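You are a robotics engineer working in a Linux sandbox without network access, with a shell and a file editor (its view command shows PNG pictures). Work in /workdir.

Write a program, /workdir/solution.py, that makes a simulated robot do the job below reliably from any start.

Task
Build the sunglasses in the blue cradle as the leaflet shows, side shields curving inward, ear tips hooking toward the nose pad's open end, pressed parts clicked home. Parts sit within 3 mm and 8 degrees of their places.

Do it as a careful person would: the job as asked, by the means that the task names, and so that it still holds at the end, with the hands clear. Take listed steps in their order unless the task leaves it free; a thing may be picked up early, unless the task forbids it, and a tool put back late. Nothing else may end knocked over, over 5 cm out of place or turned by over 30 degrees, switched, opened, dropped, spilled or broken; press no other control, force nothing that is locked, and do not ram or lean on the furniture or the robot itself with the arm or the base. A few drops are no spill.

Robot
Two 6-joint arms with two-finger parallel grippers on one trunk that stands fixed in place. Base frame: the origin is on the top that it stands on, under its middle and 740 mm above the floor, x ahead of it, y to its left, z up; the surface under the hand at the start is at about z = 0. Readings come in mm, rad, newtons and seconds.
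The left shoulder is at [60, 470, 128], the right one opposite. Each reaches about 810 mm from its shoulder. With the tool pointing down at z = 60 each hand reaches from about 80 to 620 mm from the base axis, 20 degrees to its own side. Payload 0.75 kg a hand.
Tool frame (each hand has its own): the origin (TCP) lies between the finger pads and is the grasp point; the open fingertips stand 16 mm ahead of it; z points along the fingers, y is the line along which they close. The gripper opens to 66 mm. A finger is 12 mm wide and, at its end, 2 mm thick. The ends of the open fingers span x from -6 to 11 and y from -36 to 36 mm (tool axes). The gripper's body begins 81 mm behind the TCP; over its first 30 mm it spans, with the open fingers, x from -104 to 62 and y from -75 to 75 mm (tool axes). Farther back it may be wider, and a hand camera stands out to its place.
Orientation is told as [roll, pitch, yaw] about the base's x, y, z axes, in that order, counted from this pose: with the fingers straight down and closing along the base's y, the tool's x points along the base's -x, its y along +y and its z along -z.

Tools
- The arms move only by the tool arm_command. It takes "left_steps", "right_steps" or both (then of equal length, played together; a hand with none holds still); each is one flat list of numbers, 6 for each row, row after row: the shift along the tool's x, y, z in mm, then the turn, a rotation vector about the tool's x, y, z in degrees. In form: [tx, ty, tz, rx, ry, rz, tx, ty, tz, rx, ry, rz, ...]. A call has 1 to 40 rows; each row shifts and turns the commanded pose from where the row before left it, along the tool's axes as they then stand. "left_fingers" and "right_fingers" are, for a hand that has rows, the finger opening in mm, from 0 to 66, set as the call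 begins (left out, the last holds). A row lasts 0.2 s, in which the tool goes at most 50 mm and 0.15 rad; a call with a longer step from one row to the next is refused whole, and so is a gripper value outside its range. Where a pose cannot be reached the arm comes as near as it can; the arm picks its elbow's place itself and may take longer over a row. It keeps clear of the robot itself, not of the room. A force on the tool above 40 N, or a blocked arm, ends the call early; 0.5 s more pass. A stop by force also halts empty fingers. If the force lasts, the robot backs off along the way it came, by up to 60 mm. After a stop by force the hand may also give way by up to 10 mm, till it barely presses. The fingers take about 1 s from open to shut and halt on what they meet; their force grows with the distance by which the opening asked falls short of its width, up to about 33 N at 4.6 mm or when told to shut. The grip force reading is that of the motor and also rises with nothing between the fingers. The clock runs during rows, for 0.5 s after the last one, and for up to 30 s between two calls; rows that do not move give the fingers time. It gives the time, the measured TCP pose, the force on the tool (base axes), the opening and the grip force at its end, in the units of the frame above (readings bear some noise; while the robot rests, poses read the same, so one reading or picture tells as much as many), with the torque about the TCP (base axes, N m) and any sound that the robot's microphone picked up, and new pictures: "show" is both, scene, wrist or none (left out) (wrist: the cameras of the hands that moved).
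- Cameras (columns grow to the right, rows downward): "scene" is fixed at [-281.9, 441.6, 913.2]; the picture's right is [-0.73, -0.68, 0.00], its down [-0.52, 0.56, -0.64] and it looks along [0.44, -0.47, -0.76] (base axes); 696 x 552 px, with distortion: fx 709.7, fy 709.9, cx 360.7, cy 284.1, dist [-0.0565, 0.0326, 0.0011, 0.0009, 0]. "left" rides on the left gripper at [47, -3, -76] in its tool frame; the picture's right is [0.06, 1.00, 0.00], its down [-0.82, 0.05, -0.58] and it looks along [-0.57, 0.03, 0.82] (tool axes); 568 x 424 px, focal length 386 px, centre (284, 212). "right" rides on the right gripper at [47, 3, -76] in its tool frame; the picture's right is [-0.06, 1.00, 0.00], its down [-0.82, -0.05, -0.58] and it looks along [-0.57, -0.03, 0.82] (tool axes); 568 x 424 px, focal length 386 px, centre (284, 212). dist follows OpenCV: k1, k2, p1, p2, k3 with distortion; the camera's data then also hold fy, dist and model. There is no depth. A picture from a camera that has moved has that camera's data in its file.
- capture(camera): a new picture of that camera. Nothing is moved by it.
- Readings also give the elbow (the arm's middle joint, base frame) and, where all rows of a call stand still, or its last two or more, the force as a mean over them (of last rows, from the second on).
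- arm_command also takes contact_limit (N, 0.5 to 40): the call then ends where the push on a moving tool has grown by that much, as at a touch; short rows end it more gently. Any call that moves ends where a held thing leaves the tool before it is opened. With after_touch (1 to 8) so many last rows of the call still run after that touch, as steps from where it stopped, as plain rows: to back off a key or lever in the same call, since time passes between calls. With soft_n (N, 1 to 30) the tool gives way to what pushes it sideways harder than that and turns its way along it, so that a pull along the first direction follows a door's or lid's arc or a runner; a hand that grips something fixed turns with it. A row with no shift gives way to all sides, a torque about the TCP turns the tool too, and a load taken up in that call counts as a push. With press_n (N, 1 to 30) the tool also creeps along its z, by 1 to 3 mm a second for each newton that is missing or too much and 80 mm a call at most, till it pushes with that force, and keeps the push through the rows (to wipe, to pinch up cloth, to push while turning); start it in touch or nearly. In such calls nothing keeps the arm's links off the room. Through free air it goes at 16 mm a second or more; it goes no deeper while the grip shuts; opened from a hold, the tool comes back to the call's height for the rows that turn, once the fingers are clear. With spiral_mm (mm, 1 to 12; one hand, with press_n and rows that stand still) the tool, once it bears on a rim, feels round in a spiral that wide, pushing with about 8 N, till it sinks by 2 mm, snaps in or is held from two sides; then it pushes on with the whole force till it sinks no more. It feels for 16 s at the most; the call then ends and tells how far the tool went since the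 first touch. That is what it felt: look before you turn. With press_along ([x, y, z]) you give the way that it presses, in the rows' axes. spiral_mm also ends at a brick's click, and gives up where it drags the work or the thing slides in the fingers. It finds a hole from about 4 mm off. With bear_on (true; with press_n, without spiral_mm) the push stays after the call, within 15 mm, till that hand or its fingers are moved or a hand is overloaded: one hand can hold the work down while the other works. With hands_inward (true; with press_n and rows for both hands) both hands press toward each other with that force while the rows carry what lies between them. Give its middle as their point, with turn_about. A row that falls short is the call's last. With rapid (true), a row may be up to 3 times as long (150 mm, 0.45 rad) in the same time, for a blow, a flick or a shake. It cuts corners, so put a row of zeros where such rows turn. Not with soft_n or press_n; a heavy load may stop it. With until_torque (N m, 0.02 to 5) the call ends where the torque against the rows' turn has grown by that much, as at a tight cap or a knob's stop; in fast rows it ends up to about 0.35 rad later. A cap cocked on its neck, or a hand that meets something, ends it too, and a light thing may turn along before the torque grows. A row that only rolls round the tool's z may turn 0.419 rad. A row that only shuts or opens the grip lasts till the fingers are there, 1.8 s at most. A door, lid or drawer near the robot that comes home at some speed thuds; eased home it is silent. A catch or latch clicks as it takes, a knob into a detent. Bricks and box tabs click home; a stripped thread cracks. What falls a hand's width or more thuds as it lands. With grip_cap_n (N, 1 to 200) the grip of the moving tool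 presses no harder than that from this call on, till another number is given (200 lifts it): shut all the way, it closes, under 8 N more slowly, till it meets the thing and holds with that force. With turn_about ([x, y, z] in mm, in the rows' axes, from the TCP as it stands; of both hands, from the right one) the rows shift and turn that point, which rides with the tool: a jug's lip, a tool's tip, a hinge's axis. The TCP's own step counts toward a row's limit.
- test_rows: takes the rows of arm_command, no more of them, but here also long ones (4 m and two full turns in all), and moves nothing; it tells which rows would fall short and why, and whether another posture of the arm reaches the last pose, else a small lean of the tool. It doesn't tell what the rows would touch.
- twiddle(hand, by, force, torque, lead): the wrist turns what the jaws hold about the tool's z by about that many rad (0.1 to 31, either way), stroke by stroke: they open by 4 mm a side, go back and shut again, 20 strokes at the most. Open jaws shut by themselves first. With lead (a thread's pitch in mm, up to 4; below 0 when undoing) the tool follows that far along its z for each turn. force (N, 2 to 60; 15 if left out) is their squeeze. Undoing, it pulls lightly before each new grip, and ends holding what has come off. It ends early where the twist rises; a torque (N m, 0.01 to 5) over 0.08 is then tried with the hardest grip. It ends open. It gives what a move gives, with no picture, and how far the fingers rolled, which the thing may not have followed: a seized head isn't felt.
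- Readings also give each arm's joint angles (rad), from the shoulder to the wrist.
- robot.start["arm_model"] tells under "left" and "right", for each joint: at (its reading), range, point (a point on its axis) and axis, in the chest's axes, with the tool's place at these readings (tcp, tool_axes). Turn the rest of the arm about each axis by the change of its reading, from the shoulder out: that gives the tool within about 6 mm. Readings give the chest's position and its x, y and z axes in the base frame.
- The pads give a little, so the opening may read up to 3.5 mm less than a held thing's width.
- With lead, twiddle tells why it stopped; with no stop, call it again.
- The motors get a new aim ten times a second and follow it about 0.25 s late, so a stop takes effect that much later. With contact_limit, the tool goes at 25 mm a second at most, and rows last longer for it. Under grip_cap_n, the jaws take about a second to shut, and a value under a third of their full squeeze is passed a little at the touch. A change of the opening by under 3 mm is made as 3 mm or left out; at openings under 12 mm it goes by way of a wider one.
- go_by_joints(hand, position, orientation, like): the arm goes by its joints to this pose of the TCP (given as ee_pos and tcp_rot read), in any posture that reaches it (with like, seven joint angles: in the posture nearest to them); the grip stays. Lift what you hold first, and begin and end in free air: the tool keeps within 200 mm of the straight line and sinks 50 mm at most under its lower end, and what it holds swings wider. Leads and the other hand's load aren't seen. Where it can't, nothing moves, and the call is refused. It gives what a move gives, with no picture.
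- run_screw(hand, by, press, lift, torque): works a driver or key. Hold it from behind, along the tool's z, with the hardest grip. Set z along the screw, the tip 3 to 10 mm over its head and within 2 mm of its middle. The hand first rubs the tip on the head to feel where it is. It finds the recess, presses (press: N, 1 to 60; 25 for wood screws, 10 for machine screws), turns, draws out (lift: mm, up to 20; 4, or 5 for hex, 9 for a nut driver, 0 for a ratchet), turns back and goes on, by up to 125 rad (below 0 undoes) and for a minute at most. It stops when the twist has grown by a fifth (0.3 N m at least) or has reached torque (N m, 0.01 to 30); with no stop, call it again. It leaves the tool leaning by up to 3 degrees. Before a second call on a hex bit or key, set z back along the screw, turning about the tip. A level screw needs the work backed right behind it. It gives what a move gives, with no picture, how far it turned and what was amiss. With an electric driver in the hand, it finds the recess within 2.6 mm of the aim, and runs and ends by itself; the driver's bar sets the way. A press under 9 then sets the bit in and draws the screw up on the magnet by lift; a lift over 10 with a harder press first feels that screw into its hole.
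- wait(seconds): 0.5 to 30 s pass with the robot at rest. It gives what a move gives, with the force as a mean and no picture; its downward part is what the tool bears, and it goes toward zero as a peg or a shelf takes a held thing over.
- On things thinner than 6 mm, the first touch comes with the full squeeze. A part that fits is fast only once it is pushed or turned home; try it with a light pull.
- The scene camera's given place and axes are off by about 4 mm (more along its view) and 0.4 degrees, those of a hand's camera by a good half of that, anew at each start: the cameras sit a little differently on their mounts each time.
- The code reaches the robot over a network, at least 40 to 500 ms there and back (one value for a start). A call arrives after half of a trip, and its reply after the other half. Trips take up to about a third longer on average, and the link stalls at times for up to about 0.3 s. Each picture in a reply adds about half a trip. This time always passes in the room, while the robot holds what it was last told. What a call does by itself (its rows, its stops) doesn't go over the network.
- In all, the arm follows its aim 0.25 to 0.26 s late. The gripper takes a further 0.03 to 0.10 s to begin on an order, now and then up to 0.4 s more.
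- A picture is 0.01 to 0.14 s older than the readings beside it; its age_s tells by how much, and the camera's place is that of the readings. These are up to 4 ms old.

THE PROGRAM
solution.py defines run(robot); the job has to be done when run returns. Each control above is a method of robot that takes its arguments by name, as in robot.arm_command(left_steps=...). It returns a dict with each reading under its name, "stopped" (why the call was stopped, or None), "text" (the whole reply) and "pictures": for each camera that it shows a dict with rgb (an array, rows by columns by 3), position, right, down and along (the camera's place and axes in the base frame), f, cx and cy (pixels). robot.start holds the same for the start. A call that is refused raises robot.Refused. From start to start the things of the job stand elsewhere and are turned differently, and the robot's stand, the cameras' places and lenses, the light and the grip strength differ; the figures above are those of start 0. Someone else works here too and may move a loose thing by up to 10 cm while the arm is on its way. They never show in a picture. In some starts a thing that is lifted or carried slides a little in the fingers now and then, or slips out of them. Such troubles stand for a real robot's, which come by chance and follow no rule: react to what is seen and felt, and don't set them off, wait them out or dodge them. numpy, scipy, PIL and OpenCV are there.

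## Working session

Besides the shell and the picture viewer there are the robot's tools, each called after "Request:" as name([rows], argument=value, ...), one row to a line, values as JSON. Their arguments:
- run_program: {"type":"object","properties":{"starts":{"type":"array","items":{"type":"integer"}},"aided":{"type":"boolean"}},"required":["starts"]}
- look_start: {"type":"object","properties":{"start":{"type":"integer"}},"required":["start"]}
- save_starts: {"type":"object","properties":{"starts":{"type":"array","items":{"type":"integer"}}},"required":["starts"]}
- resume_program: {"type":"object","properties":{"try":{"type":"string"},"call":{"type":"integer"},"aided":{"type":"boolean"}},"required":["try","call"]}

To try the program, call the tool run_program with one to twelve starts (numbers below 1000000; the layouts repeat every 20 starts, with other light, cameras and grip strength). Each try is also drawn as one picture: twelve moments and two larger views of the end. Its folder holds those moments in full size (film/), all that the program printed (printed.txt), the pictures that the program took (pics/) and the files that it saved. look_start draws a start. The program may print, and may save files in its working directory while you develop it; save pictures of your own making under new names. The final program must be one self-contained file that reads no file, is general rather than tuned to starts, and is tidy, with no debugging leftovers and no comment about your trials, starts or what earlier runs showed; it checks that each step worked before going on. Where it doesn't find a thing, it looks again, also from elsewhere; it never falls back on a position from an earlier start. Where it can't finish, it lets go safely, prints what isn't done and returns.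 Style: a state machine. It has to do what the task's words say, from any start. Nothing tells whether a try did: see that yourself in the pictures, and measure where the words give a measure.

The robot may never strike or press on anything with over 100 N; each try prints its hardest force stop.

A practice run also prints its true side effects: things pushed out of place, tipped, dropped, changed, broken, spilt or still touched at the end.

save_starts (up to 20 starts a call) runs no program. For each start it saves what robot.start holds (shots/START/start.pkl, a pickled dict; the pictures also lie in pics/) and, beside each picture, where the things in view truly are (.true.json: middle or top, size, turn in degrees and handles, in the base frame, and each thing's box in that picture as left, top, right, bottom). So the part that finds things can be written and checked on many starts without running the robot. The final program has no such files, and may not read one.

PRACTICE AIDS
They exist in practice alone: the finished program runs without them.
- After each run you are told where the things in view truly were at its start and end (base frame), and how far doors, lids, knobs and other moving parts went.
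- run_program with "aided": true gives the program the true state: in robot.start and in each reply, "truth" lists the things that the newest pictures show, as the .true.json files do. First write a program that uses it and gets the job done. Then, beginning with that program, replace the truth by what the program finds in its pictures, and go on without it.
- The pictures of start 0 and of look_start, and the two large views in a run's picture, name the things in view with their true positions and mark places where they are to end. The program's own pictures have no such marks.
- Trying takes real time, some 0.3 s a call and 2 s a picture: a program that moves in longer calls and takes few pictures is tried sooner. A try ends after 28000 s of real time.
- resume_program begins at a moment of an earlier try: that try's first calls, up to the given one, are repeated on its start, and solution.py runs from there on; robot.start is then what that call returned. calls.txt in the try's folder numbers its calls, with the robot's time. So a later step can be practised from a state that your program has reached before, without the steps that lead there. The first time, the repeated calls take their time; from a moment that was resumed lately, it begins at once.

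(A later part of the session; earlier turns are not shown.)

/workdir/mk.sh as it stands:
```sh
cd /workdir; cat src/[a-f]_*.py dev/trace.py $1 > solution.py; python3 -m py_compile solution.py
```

Request:
run_program(starts=[116,133,127,138,109,132], aided=true)

```text
start 116: the program ran to its end; ended at 362 s after 228 calls; force stops 0; side effects: none; picture: runs/045_start116/film.png
truly, at the start (base frame, mm): black side shield middle [299.0, -66.0, 9.0], turned -171.0 degrees; black side shield middle [158.0, -273.0, 20.0], turned -48.0 degrees; brown lens middle [120.0, 100.0, 23.0], turned -90.0 degrees; red temple arm middle [230.0, -163.0, 59.0], turned -90.0 degrees; yellow ear tip middle [222.0, 175.0, 39.0], turned -90.0 degrees; brown lens middle [120.0, -160.0, 23.0], turned -90.0 degrees; blue temple arm middle [230.0, 107.0, 59.0], turned -90.0 degrees; green ear tip middle [222.0, -235.0, 39.0], turned -90.0 degrees; orange nose pad middle [135.0, 47.0, 14.0], turned -52.0 degrees; sunglasses leaflet middle [507.0, -44.0, 133.0], turned -98.0 degrees; white frame front middle [195.0, -30.0, 24.0], turned -90.0 degrees; sunglasses board middle [175.0, -30.0, 17.0], turned -90.0 degrees
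truly, at the end (base frame, mm): black side shield middle [299.0, -66.0, 9.0], turned -171.0 degrees; black side shield middle [158.0, -273.0, 20.0], turned -48.0 degrees; brown lens middle [195.0, 4.0, 23.0], turned -90.0 degrees; red temple arm middle [230.0, -163.0, 59.0], turned -90.0 degrees; yellow ear tip middle [222.0, 175.0, 39.0], turned -90.0 degrees; brown lens middle [195.0, -64.0, 23.0], turned -83.0 degrees; blue temple arm middle [230.0, 107.0, 59.0], turned -90.0 degrees; green ear tip middle [222.0, -235.0, 39.0], turned -90.0 degrees; orange nose pad middle [135.0, 47.0, 14.0], turned -52.0 degrees; white frame front middle [195.0, -30.0, 24.0], turned -90.0 degrees; sunglasses board middle [175.0, -30.0, 17.0], turned -90.0 degrees
right lens: it is not in its place
The sunglasses are built.

start 133: the program ran to its end; ended at 361 s after 235 calls; force stops 0; side effects: none; picture: runs/045_start133/film.png
truly, at the start (base frame, mm): black side shield middle [103.0, 187.0, 20.0], turned -10.0 degrees; black side shield middle [264.0, -10.0, 20.0], turned 119.0 degrees; brown lens middle [120.0, 100.0, 23.0], turned -90.0 degrees; red temple arm middle [230.0, -163.0, 59.0], turned -90.0 degrees; yellow ear tip middle [222.0, 175.0, 39.0], turned -90.0 degrees; brown lens middle [120.0, -160.0, 23.0], turned -90.0 degrees; blue temple arm middle [230.0, 107.0, 59.0], turned -90.0 degrees; green ear tip middle [222.0, -235.0, 39.0], turned -90.0 degrees; orange nose pad middle [266.0, 196.0, 14.0], turned -9.0 degrees; sunglasses leaflet middle [459.0, -141.0, 133.0], turned -84.0 degrees
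truly, at the end (base frame, mm): black side shield middle [103.0, 186.0, 20.0], turned -11.0 degrees; black side shield middle [264.0, -10.0, 20.0], turned 119.0 degrees; brown lens middle [195.0, 3.0, 23.0], turned -93.0 degrees; red temple arm middle [230.0, -164.0, 59.0], turned -90.0 degrees; yellow ear tip middle [222.0, 175.0, 39.0], turned -90.0 degrees; brown lens middle [195.0, -65.0, 23.0], turned -94.0 degrees; blue temple arm middle [230.0, 106.0, 59.0], turned -90.0 degrees; green ear tip middle [222.0, -235.0, 39.0], turned -90.0 degrees; orange nose pad middle [266.0, 196.0, 14.0], turned -9.0 degrees; sunglasses leaflet middle [459.0, -141.0, 133.0], turned -84.0 degrees; white frame front middle [195.0, -31.0, 24.0], turned -90.0 degrees; sunglasses board middle [175.0, -30.0, 17.0], turned -90.0 degrees
left lens: it is not in its place
The sunglasses are built.

start 127: the program ran to its end; ended at 407 s after 280 calls; force stops 0; side effects: none; picture: runs/045_start127/film.png
truly, at the start (base frame, mm): black side shield middle [153.0, 273.0, 20.0], turned 100.0 degrees; black side shield middle [152.0, -155.0, 20.0], turned 54.0 degrees; brown lens middle [120.0, 200.0, 23.0], turned -90.0 degrees; red temple arm middle [230.0, -63.0, 59.0], turned -90.0 degrees; yellow ear tip middle [222.0, 275.0, 39.0], turned -90.0 degrees; brown lens middle [120.0, -60.0, 23.0], turned -90.0 degrees; blue temple arm middle [230.0, 207.0, 59.0], turned -90.0 degrees; green ear tip middle [222.0, -135.0, 39.0], turned -90.0 degrees; orange nose pad middle [69.0, 293.0, 12.0], turned 78.0 degrees; white frame front middle [195.0, 70.0, 24.0], turned -90.0 degrees; sunglasses board middle [175.0, 70.0, 17.0], turned -90.0 degrees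; sunglasses leaflet middle [464.0, -54.0, 133.0], turned -105.0 degrees
truly, at the end (base frame, mm): black side shield middle [153.0, 272.0, 20.0], turned 100.0 degrees; black side shield middle [152.0, -155.0, 20.0], turned 54.0 degrees; brown lens middle [195.0, 103.0, 23.0], turned -92.0 degrees; red temple arm middle [230.0, -64.0, 59.0], turned -90.0 degrees; yellow ear tip middle [222.0, 275.0, 39.0], turned -90.0 degrees; brown lens middle [195.0, 35.0, 23.0], turned -93.0 degrees; blue temple arm middle [230.0, 206.0, 59.0], turned -90.0 degrees; green ear tip middle [222.0, -135.0, 39.0], turned -90.0 degrees; orange nose pad middle [69.0, 293.0, 12.0], turned 78.0 degrees; white frame front middle [195.0, 69.0, 24.0], turned -90.0 degrees; sunglasses board middle [175.0, 70.0, 17.0], turned -90.0 degrees; sunglasses leaflet middle [464.0, -54.0, 133.0], turned -105.0 degrees
left lens: it is not in its place
right lens: it is not in its place
The sunglasses are built.

start 138: the program ran to its end; ended at 333 s after 234 calls; force stops 0; side effects: none; picture: runs/045_start138/film.png
truly, at the start (base frame, mm): black side shield middle [166.0, 247.0, 20.0], turned -153.0 degrees; black side shield middle [92.0, -239.0, 18.0], turned 162.0 degrees; brown lens middle [120.0, 150.0, 23.0], turned -90.0 degrees; red temple arm middle [230.0, -113.0, 59.0], turned -90.0 degrees; yellow ear tip middle [222.0, 225.0, 39.0], turned -90.0 degrees; brown lens middle [120.0, -110.0, 23.0], turned -90.0 degrees; blue temple arm middle [230.0, 157.0, 59.0], turned -90.0 degrees; green ear tip middle [222.0, -185.0, 39.0], turned -90.0 degrees; orange nose pad middle [277.0, 166.0, 14.0], turned -113.0 degrees; white frame front middle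 [195.0, 20.0, 24.0], turned -90.0 degrees; sunglasses leaflet middle [517.0, 24.0, 133.0], turned -106.0 degrees
truly, at the end (base frame, mm): black side shield middle [166.0, 247.0, 20.0], turned -153.0 degrees; black side shield middle [92.0, -239.0, 18.0], turned 162.0 degrees; brown lens middle [195.0, 54.0, 23.0], turned -92.0 degrees; red temple arm middle [230.0, -114.0, 59.0], turned -90.0 degrees; yellow ear tip middle [222.0, 225.0, 39.0], turned -90.0 degrees; brown lens middle [196.0, -14.0, 23.0], turned -90.0 degrees; blue temple arm middle [230.0, 156.0, 59.0], turned -90.0 degrees; green ear tip middle [222.0, -185.0, 39.0], turned -90.0 degrees; orange nose pad middle [277.0, 166.0, 14.0], turned -113.0 degrees; white frame front middle [195.0, 20.0, 24.0], turned -89.0 degrees; sunglasses board middle [175.0, 20.0, 17.0], turned -90.0 degrees
left lens: it is not in its place
The sunglasses are built.

start 109: the program ran to its end; ended at 358 s after 226 calls; force stops 0; side effects: none; picture: runs/045_start109/film.png
truly, at the start (base frame, mm): black side shield middle [299.0, -29.0, 9.0], turned 36.0 degrees; black side shield middle [287.0, -133.0, 17.0], turned -148.0 degrees; brown lens middle [120.0, 100.0, 23.0], turned -90.0 degrees; red temple arm middle [230.0, -163.0, 59.0], turned -90.0 degrees; yellow ear tip middle [222.0, 175.0, 39.0], turned -90.0 degrees; brown lens middle [120.0, -160.0, 23.0], turned -90.0 degrees; blue temple arm middle [230.0, 107.0, 59.0], turned -90.0 degrees; green ear tip middle [222.0, -235.0, 39.0], turned -90.0 degrees; orange nose pad middle [273.0, 80.0, 14.0], turned -143.0 degrees; sunglasses leaflet middle [443.0, -43.0, 133.0], turned -96.0 degrees; white frame front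 middle [195.0, -30.0, 24.0], turned -90.0 degrees; sunglasses board middle [175.0, -30.0, 17.0], turned -90.0 degrees
truly, at the end (base frame, mm): black side shield middle [299.0, -29.0, 9.0], turned 36.0 degrees; black side shield middle [287.0, -133.0, 17.0], turned -148.0 degrees; brown lens middle [195.0, 4.0, 23.0], turned -91.0 degrees; red temple arm middle [230.0, -164.0, 59.0], turned -90.0 degrees; yellow ear tip middle [222.0, 175.0, 39.0], turned -90.0 degrees; brown lens middle [196.0, -64.0, 23.0], turned -90.0 degrees; blue temple arm middle [230.0, 106.0, 59.0], turned -90.0 degrees; green ear tip middle [222.0, -235.0, 39.0], turned -90.0 degrees; orange nose pad middle [273.0, 80.0, 14.0], turned -143.0 degrees; sunglasses leaflet middle [443.0, -43.0, 133.0], turned -96.0 degrees; white frame front middle [195.0, -30.0, 24.0], turned -90.0 degrees; sunglasses board middle [175.0, -30.0, 17.0], turned -90.0 degrees
left lens: it is not in its place
The sunglasses are built.

start 132: the program ran to its end; ended at 408 s after 240 calls; force stops 0; side effects: none; picture: runs/045_start132/film.png
truly, at the start (base frame, mm): black side shield middle [122.0, 146.0, 20.0], turned -78.0 degrees; black side shield middle [171.0, -266.0, 20.0], turned -6.0 degrees; brown lens middle [120.0, 100.0, 23.0], turned -90.0 degrees; red temple arm middle [230.0, -163.0, 59.0], turned -90.0 degrees; yellow ear tip middle [222.0, 175.0, 39.0], turned -90.0 degrees; brown lens middle [120.0, -160.0, 23.0], turned -90.0 degrees; blue temple arm middle [230.0, 107.0, 59.0], turned -90.0 degrees; green ear tip middle [222.0, -235.0, 39.0], turned -90.0 degrees; orange nose pad middle [178.0, 113.0, 14.0], turned -11.0 degrees; sunglasses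 leaflet middle [488.0, 21.0, 133.0], turned -97.0 degrees
truly, at the end (base frame, mm): black side shield middle [122.0, 147.0, 20.0], turned -78.0 degrees; black side shield middle [171.0, -265.0, 20.0], turned -6.0 degrees; brown lens middle [196.0, 5.0, 23.0], turned -90.0 degrees; red temple arm middle [230.0, -163.0, 59.0], turned -90.0 degrees; yellow ear tip middle [222.0, 175.0, 39.0], turned -90.0 degrees; brown lens middle [196.0, -63.0, 23.0], turned -73.0 degrees; blue temple arm middle [230.0, 107.0, 59.0], turned -90.0 degrees; green ear tip middle [222.0, -235.0, 39.0], turned -90.0 degrees; orange nose pad middle [178.0, 113.0, 14.0], turned -11.0 degrees; white frame front middle [196.0, -29.0, 24.0], turned -90.0 degrees; sunglasses board middle [175.0, -30.0, 17.0], turned -90.0 degrees
right lens: it is not in its place
The sunglasses are built.
```

```bash
cd /workdir; for f in runs/045_start*/log.txt; do echo "--- $f"; grep -E 'ASKEW|BEFORE|^== (check|press|coax|pick)|snap|!!|track' $f | awk '/^== /{st=$2; n=0; if(st!="pick")print $2; next} /track/{if(st=="check"&&n++==0){sub(/.*\] at /,""); print}; next} {print}' | cut -c1-120 | tr '\n' ';' | sed 's/  */ /g; s/out [^;]*//g; s/reply .[^;]*/SNAP/g' | fold -w 220; echo; done
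```

```text
--- runs/045_start109/log.txt
 BEFORE tip [0.19 35.25 25.04]; ASKEW [-6.92 0.35 0. ];check;[-2.46 36.91 20.23] ;!! left lens: it is not in its place;coax;check;[0.61 33.57 20.59] ;press; SNAP;check;[0.09 33.99 19.1 ] ; BEFORE tip [0.48 -33.77 27.67];
 ASKEW [-0.79 -5. 0. ];check;[0.02 -33.39 20.52] ;press; SNAP;check;[0.01 -33.9 19.4 ] ;!! The sunglasses are built.;
--- runs/045_start116/log.txt
 BEFORE tip [-0.54 35.64 24.85]; ASKEW [-3.31 -1.66 0. ];check;[0.07 34.19 21.76] ;press; SNAP;check;[0.03 34. 20.14] ; BEFORE tip [-0.98 -36.35 26.42]; ASKEW [3.66 -5. 0. ];check;[-0.82 -37.73 19.83] ;!! right lens: it 
is not in its place;coax;check;[0.34 -33.49 20.32] ;press; SNAP;check;[0.03 -34.01 19.2 ] ;!! The sunglasses are built.;
--- runs/045_start127/log.txt
 BEFORE tip [-0.14 34.02 28.11]; ASKEW [2.05 4.42 0. ];check;[-1.01 37.81 19.87] ;!! left lens: it is not in its place;coax;check;[0.35 33.46 20.13] ;press; SNAP;check;[0.06 34.02 18.98] ; BEFORE tip [0.02 -34.31 27.57];
 ASKEW [2.78 -2.56 0. ];check;[-0.94 -30.32 20.18] ;!! right lens: it is not in its place;coax;check;[0.29 -34.47 20.21] ;press; SNAP;check;[-0.03 -33.99 19.13] ;!! The sunglasses are built.;
--- runs/045_start132/log.txt
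 BEFORE tip [-0.42 34.36 26.46]; ASKEW [-3.35 -4.08 0. ];check;[0.07 33.53 20.7 ] ;press; SNAP;check;[-0.03 33.89 19.57] ; BEFORE tip [-0.86 -33.57 25.27]; ASKEW [-0.65 5. 0. ];check;[-1.58 -37. 20.31] ;!! right lens: it
 is not in its place;coax;check;[0.42 -33.53 20.55] ;press; SNAP;check;[0.08 -34. 19.58] ;!! The sunglasses are built.;
--- runs/045_start133/log.txt
 BEFORE tip [-0.02 34.92 24.89]; ASKEW [-4.67 3.86 0. ];check;[-0.26 37.67 20.65] ;!! left lens: it is not in its place;coax;check;[0.09 33.57 20.82] ;press; SNAP;check;[0.05 34.01 19.51] ; BEFORE tip [-0.32 -33.5 27.21]
; ASKEW [4.33 4.65 0. ];check;[-1.39 -36.23 20.88] ;press; SNAP;check;[-0.07 -33.88 18.44] ;!! The sunglasses are built.;
--- runs/045_start138/log.txt
 BEFORE tip [1.09 35.43 27.06]; ASKEW [-2.22 4.77 0. ];check;[0.46 38.27 20.72] ;!! left lens: it is not in its place;coax;check;[0.18 33.6 20.84] ;press; SNAP;check;[0.11 34.03 19.61] ; BEFORE tip [-0.57 -32.39 27.23]; 
ASKEW [-6.19 1.45 0. ];check;[0.29 -33.42 20.88] ;press; SNAP;check;[0.05 -33.86 19.4 ] ;!! The sunglasses are built.;
```

```bash
cd /workdir; cp -r src /tmp/src_045; sh mk.sh dev/x_drop.py
```

```text
(no output)
```

Request:
run_program(starts=[15,18,3,0,5,9,16,12], aided=true)

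```text
start 15: the program ran to its end; ended at 884 s after 554 calls; force stops 0; side effects: none; picture: runs/046_start15/film.png
truly, at the start (base frame, mm): black side shield middle [96.0, 174.0, 20.0], turned 14.0 degrees; brown lens middle [120.0, 100.0, 23.0], turned -90.0 degrees; red temple arm middle [230.0, -163.0, 59.0], turned -90.0 degrees; yellow ear tip middle [222.0, 175.0, 39.0], turned -90.0 degrees; brown lens middle [120.0, -160.0, 23.0], turned -90.0 degrees; blue temple arm middle [230.0, 107.0, 59.0], turned -90.0 degrees; green ear tip middle [222.0, -235.0, 39.0], turned -90.0 degrees; orange nose pad middle [273.0, -139.0, 14.0], turned -140.0 degrees; white frame front middle [195.0, -30.0, 24.0], turned -90.0 degrees; sunglasses leaflet middle [476.0, -81.0, 133.0], turned -84.0 degrees; sunglasses board middle [175.0, -30.0, 17.0], turned -90.0 degrees
truly, at the end (base frame, mm): black side shield middle [96.0, 174.0, 20.0], turned 14.0 degrees; brown lens middle [120.0, 100.0, 23.0], turned -90.0 degrees; red temple arm middle [198.0, 36.0, 71.0], turned -90.0 degrees; yellow ear tip middle [190.0, 36.0, 130.0], turned -89.0 degrees; brown lens middle [120.0, -160.0, 23.0], turned -90.0 degrees; blue temple arm middle [200.0, -96.0, 71.0], turned -88.0 degrees; green ear tip middle [191.0, -96.0, 130.0], turned -89.0 degrees; orange nose pad middle [273.0, -139.0, 14.0], turned -140.0 degrees; sunglasses leaflet middle [476.0, -81.0, 133.0], turned -84.0 degrees; white frame front middle [195.0, -30.0, 24.0], turned -89.0 degrees; sunglasses board middle [175.0, -30.0, 17.0], turned -90.0 degrees
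yellow ear tip: injected drop
green ear tip: injected drop
The sunglasses are built.

start 18: the program ran to its end; ended at 931 s after 566 calls; force stops 0; side effects: none; picture: runs/046_start18/film.png
truly, at the start (base frame, mm): black side shield middle [166.0, 247.0, 20.0], turned -153.0 degrees; black side shield middle [92.0, -239.0, 18.0], turned 162.0 degrees; brown lens middle [120.0, 150.0, 23.0], turned -90.0 degrees; red temple arm middle [230.0, -113.0, 59.0], turned -90.0 degrees; yellow ear tip middle [222.0, 225.0, 39.0], turned -90.0 degrees; brown lens middle [120.0, -110.0, 23.0], turned -90.0 degrees; blue temple arm middle [230.0, 157.0, 59.0], turned -90.0 degrees; green ear tip middle [222.0, -185.0, 39.0], turned -90.0 degrees; orange nose pad middle [277.0, 166.0, 14.0], turned -113.0 degrees
truly, at the end (base frame, mm): black side shield middle [166.0, 247.0, 20.0], turned -153.0 degrees; black side shield middle [92.0, -240.0, 18.0], turned 162.0 degrees; brown lens middle [120.0, 150.0, 23.0], turned -90.0 degrees; red temple arm middle [198.0, 87.0, 71.0], turned -90.0 degrees; yellow ear tip middle [201.0, 154.0, 13.0], turned 81.0 degrees; brown lens middle [120.0, -110.0, 23.0], turned -90.0 degrees; blue temple arm middle [198.0, -46.0, 71.0], turned -90.0 degrees; green ear tip middle [222.0, -185.0, 39.0], turned -90.0 degrees; orange nose pad middle [277.0, 166.0, 14.0], turned -116.0 degrees; white frame front middle [194.0, 21.0, 24.0], turned -90.0 degrees; sunglasses board middle [175.0, 20.0, 17.0], turned -90.0 degrees
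yellow ear tip: injected drop
yellow ear tip: there is no way to grip it
yellow ear tip: there is no way to grip it
yellow ear tip: there is no way to grip it
yellow ear tip: there is no way to grip it
yellow ear tip: it does not lie where it was put down
Not done: yellow ear tip, green ear tip

start 3: the program ran to its end; ended at 1039 s after 605 calls; force stops 0; side effects: none; picture: runs/046_start3/film.png
truly, at the start (base frame, mm): black side shield middle [218.0, 212.0, 20.0], turned 101.0 degrees; black side shield middle [197.0, -152.0, 20.0], turned 14.0 degrees; brown lens middle [120.0, 100.0, 23.0], turned -90.0 degrees; red temple arm middle [230.0, -163.0, 59.0], turned -90.0 degrees; yellow ear tip middle [222.0, 175.0, 39.0], turned -90.0 degrees; brown lens middle [120.0, -160.0, 23.0], turned -90.0 degrees; blue temple arm middle [230.0, 107.0, 59.0], turned -90.0 degrees; green ear tip middle [222.0, -235.0, 39.0], turned -90.0 degrees; orange nose pad middle [281.0, 91.0, 12.0], turned 101.0 degrees; sunglasses leaflet middle [476.0, 63.0, 133.0], turned -75.0 degrees
truly, at the end (base frame, mm): black side shield middle [218.0, 212.0, 20.0], turned 101.0 degrees; brown lens middle [120.0, 100.0, 23.0], turned -90.0 degrees; red temple arm middle [200.0, 37.0, 71.0], turned 91.0 degrees; yellow ear tip middle [222.0, 175.0, 39.0], turned -90.0 degrees; blue temple arm middle [199.0, -95.0, 71.0], turned -92.0 degrees; orange nose pad middle [282.0, 91.0, 12.0], turned 100.0 degrees; white frame front middle [196.0, -29.0, 24.0], turned -90.0 degrees; sunglasses leaflet middle [476.0, 63.0, 133.0], turned -75.0 degrees; sunglasses board middle [175.0, -30.0, 17.0], turned -90.0 degrees
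red temple: injected drop
red temple: there is no way to grip it
red temple: there is no way to grip it
blue temple: injected drop
The sunglasses are built.

start 0: the program ran to its end; ended at 547 s after 321 calls; force stops 0; side effects: none; picture: runs/046_start0/film.png
truly, at the start (base frame, mm): black side shield middle [132.0, 35.0, 20.0], turned 50.0 degrees; black side shield middle [261.0, 64.0, 20.0], turned 47.0 degrees; brown lens middle [120.0, 100.0, 23.0], turned -90.0 degrees; red temple arm middle [230.0, -163.0, 59.0], turned -90.0 degrees; yellow ear tip middle [222.0, 175.0, 39.0], turned -90.0 degrees; brown lens middle [120.0, -160.0, 23.0], turned -90.0 degrees; blue temple arm middle [230.0, 107.0, 59.0], turned -90.0 degrees; green ear tip middle [222.0, -235.0, 39.0], turned -90.0 degrees; orange nose pad middle [265.0, 193.0, 14.0], turned -91.0 degrees; white frame front middle [195.0, -30.0, 24.0], turned -90.0 degrees; sunglasses board middle [175.0, -30.0, 17.0], turned -90.0 degrees; sunglasses leaflet middle [514.0, -69.0, 133.0], turned -79.0 degrees
truly, at the end (base frame, mm): black side shield middle [132.0, 35.0, 20.0], turned 50.0 degrees; black side shield middle [261.0, 63.0, 20.0], turned 47.0 degrees; brown lens middle [196.0, 4.0, 23.0], turned -145.0 degrees; red temple arm middle [230.0, -164.0, 59.0], turned -90.0 degrees; yellow ear tip middle [222.0, 175.0, 39.0], turned -90.0 degrees; brown lens middle [195.0, -64.0, 23.0], turned 10.0 degrees; blue temple arm middle [230.0, 106.0, 59.0], turned -90.0 degrees; green ear tip middle [222.0, -235.0, 39.0], turned -90.0 degrees; orange nose pad middle [265.0, 193.0, 14.0], turned -91.0 degrees; white frame front middle [195.0, -30.0, 24.0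], turned -90.0 degrees; sunglasses leaflet middle [514.0, -69.0, 133.0], turned -79.0 degrees; sunglasses board middle [175.0, -30.0, 17.0], turned -90.0 degrees
left lens: injected drop
right lens: injected drop
The sunglasses are built.

start 5: the program ran to its end; ended at 609 s after 373 calls; force stops 0; side effects: none; picture: runs/046_start5/film.png
truly, at the start (base frame, mm): black side shield middle [262.0, 220.0, 20.0], turned -82.0 degrees; black side shield middle [107.0, -271.0, 20.0], turned -161.0 degrees; brown lens middle [120.0, 100.0, 23.0], turned -90.0 degrees; red temple arm middle [230.0, -163.0, 59.0], turned -90.0 degrees; yellow ear tip middle [222.0, 175.0, 39.0], turned -90.0 degrees; brown lens middle [120.0, -160.0, 23.0], turned -90.0 degrees; blue temple arm middle [230.0, 107.0, 59.0], turned -90.0 degrees; green ear tip middle [222.0, -235.0, 39.0], turned -90.0 degrees; orange nose pad middle [199.0, -179.0, 14.0], turned 2.0 degrees; sunglasses leaflet middle [482.0, -20.0, 133.0], turned -99.0 degrees; white frame front middle [195.0, -30.0, 24.0], turned -90.0 degrees; sunglasses board middle [175.0, -30.0, 17.0], turned -90.0 degrees
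truly, at the end (base frame, mm): black side shield middle [262.0, 221.0, 20.0], turned -82.0 degrees; black side shield middle [107.0, -271.0, 20.0], turned -161.0 degrees; brown lens middle [195.0, 5.0, 23.0], turned -146.0 degrees; red temple arm middle [230.0, -163.0, 59.0], turned -90.0 degrees; yellow ear tip middle [222.0, 175.0, 39.0], turned -90.0 degrees; brown lens middle [195.0, -63.0, 23.0], turned -40.0 degrees; blue temple arm middle [230.0, 107.0, 59.0], turned -90.0 degrees; green ear tip middle [222.0, -235.0, 39.0], turned -90.0 degrees; orange nose pad middle [199.0, -179.0, 14.0], turned 2.0 degrees; white frame front middle [195.0, -29.0, 24.0], turned -90.0 degrees; sunglasses board middle [175.0, -30.0, 17.0], turned -90.0 degrees
left lens: injected drop
right lens: injected drop
The sunglasses are built.

start 9: the program ran to its end; ended at 1135 s after 723 calls; force stops 0; side effects: none; picture: runs/046_start9/film.png
truly, at the start (base frame, mm): black side shield middle [299.0, -29.0, 9.0], turned 36.0 degrees; black side shield middle [287.0, -133.0, 17.0], turned -148.0 degrees; brown lens middle [120.0, 100.0, 23.0], turned -90.0 degrees; red temple arm middle [230.0, -163.0, 59.0], turned -90.0 degrees; yellow ear tip middle [222.0, 175.0, 39.0], turned -90.0 degrees; brown lens middle [120.0, -160.0, 23.0], turned -90.0 degrees; blue temple arm middle [230.0, 107.0, 59.0], turned -90.0 degrees; green ear tip middle [222.0, -235.0, 39.0], turned -90.0 degrees; orange nose pad middle [273.0, 80.0, 14.0], turned -143.0 degrees; sunglasses leaflet middle [443.0, -43.0, 133.0], turned -96.0 degrees; white frame front middle [195.0, -30.0, 24.0], turned -90.0 degrees; sunglasses board middle [175.0, -30.0, 17.0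], turned -90.0 degrees
truly, at the end (base frame, mm): black side shield middle [299.0, -29.0, 9.0], turned 36.0 degrees; black side shield middle [288.0, -133.0, 17.0], turned -148.0 degrees; brown lens middle [120.0, 100.0, 23.0], turned -90.0 degrees; red temple arm middle [110.0, -90.0, 14.0], turned -53.0 degrees; yellow ear tip middle [222.0, 175.0, 39.0], turned -90.0 degrees; brown lens middle [120.0, -160.0, 23.0], turned -90.0 degrees; blue temple arm middle [230.0, 107.0, 59.0], turned -90.0 degrees; green ear tip middle [222.0, -235.0, 39.0], turned -90.0 degrees; orange nose pad middle [273.0, 80.0, 14.0], turned -143.0 degrees; sunglasses leaflet middle [443.0, -43.0, 133.0], turned -96.0 degrees; white frame front middle [195.0, -30.0, 24.0], turned -90.0 degrees; sunglasses board middle [175.0, -30.0, 17.0], turned -90.0 degrees
red temple: injected drop
red temple: it is not where it was
red temple: the fingers did not close on it
red temple: it does not lie where it was put down
Not done: red temple, blue temple

start 16: the program ran to its end; ended at 1074 s after 589 calls; force stops 0; side effects: none; picture: runs/046_start16/film.png
truly, at the start (base frame, mm): black side shield middle [299.0, -66.0, 9.0], turned -171.0 degrees; black side shield middle [158.0, -273.0, 20.0], turned -48.0 degrees; brown lens middle [120.0, 100.0, 23.0], turned -90.0 degrees; red temple arm middle [230.0, -163.0, 59.0], turned -90.0 degrees; yellow ear tip middle [222.0, 175.0, 39.0], turned -90.0 degrees; brown lens middle [120.0, -160.0, 23.0], turned -90.0 degrees; blue temple arm middle [230.0, 107.0, 59.0], turned -90.0 degrees; green ear tip middle [222.0, -235.0, 39.0], turned -90.0 degrees; orange nose pad middle [135.0, 47.0, 14.0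], turned -52.0 degrees; sunglasses leaflet middle [507.0, -44.0, 133.0], turned -98.0 degrees; white frame front middle [195.0, -30.0, 24.0], turned -90.0 degrees; sunglasses board middle [175.0, -30.0, 17.0], turned -90.0 degrees
truly, at the end (base frame, mm): black side shield middle [299.0, -66.0, 9.0], turned -171.0 degrees; black side shield middle [158.0, -273.0, 20.0], turned -48.0 degrees; brown lens middle [120.0, 100.0, 23.0], turned -90.0 degrees; red temple arm middle [199.0, 37.0, 71.0], turned -90.0 degrees; yellow ear tip middle [191.0, 38.0, 130.0], turned -90.0 degrees; brown lens middle [120.0, -160.0, 23.0], turned -90.0 degrees; blue temple arm middle [200.0, -95.0, 71.0], turned -89.0 degrees; green ear tip middle [191.0, -95.0, 130.0], turned -90.0 degrees; orange nose pad middle [134.0, 47.0, 14.0], turned -52.0 degrees; white frame front middle [195.0, -29.0, 24.0], turned -90.0 degrees; sunglasses board middle [175.0, -29.0, 17.0], turned -90.0 degrees
yellow ear tip: injected drop
green ear tip: injected drop
The sunglasses are built.

start 12: the program ran to its end; ended at 1514 s after 951 calls; force stops 0; side effects: none; picture: runs/046_start12/film.png
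truly, at the start (base frame, mm): black side shield middle [122.0, 146.0, 20.0], turned -78.0 degrees; black side shield middle [171.0, -266.0, 20.0], turned -6.0 degrees; brown lens middle [120.0, 100.0, 23.0], turned -90.0 degrees; red temple arm middle [230.0, -163.0, 59.0], turned -90.0 degrees; yellow ear tip middle [222.0, 175.0, 39.0], turned -90.0 degrees; brown lens middle [120.0, -160.0, 23.0], turned -90.0 degrees; blue temple arm middle [230.0, 107.0, 59.0], turned -90.0 degrees; green ear tip middle [222.0, -235.0, 39.0], turned -90.0 degrees; orange nose pad middle [178.0, 113.0, 14.0], turned -11.0 degrees
truly, at the end (base frame, mm): black side shield middle [157.0, 185.0, 20.0], turned -61.0 degrees; black side shield middle [170.0, -266.0, 20.0], turned -6.0 degrees; brown lens middle [120.0, 100.0, 23.0], turned -90.0 degrees; red temple arm middle [230.0, -166.0, 59.0], turned -90.0 degrees; yellow ear tip middle [221.0, 175.0, 39.0], turned -90.0 degrees; brown lens middle [120.0, -160.0, 23.0], turned -90.0 degrees; blue temple arm middle [230.0, 104.0, 59.0], turned -90.0 degrees; green ear tip middle [221.0, -235.0, 39.0], turned -90.0 degrees; orange nose pad middle [181.0, -30.0, 23.0], turned 90.0 degrees; white frame front middle [195.0, -30.0, 24.0], turned -90.0 degrees; sunglasses board middle [175.0, -30.0, 17.0], turned -90.0 degrees
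nose pad: injected drop
nose pad: it does not go in
nose pad: it is not in its place
nose pad: there is no way to grip it
nose pad: there is no way to grip it
nose pad: it is not in its place
Not done: nose pad, red temple, left shield
```

```bash
cd /workdir && ls && wc -l src/*.py && ls runs | tail -12 && cat mk.sh
```

```text
__pycache__
data
dev
mk.sh
pics
runs
shots
solution.py
src
src_old
start0
   429 src/a_geometry.py
   339 src/b_vision.py
   337 src/c_fit.py
   177 src/d_arm.py
   460 src/e_plan.py
   507 src/f_job.py
  2249 total
045_start127
045_start132
045_start133
045_start138
046_start0
046_start12
046_start15
046_start16
046_start18
046_start3
046_start5
046_start9
cd /workdir; cat src/[a-f]_*.py dev/trace.py $1 > solution.py; python3 -m py_compile solution.py
```

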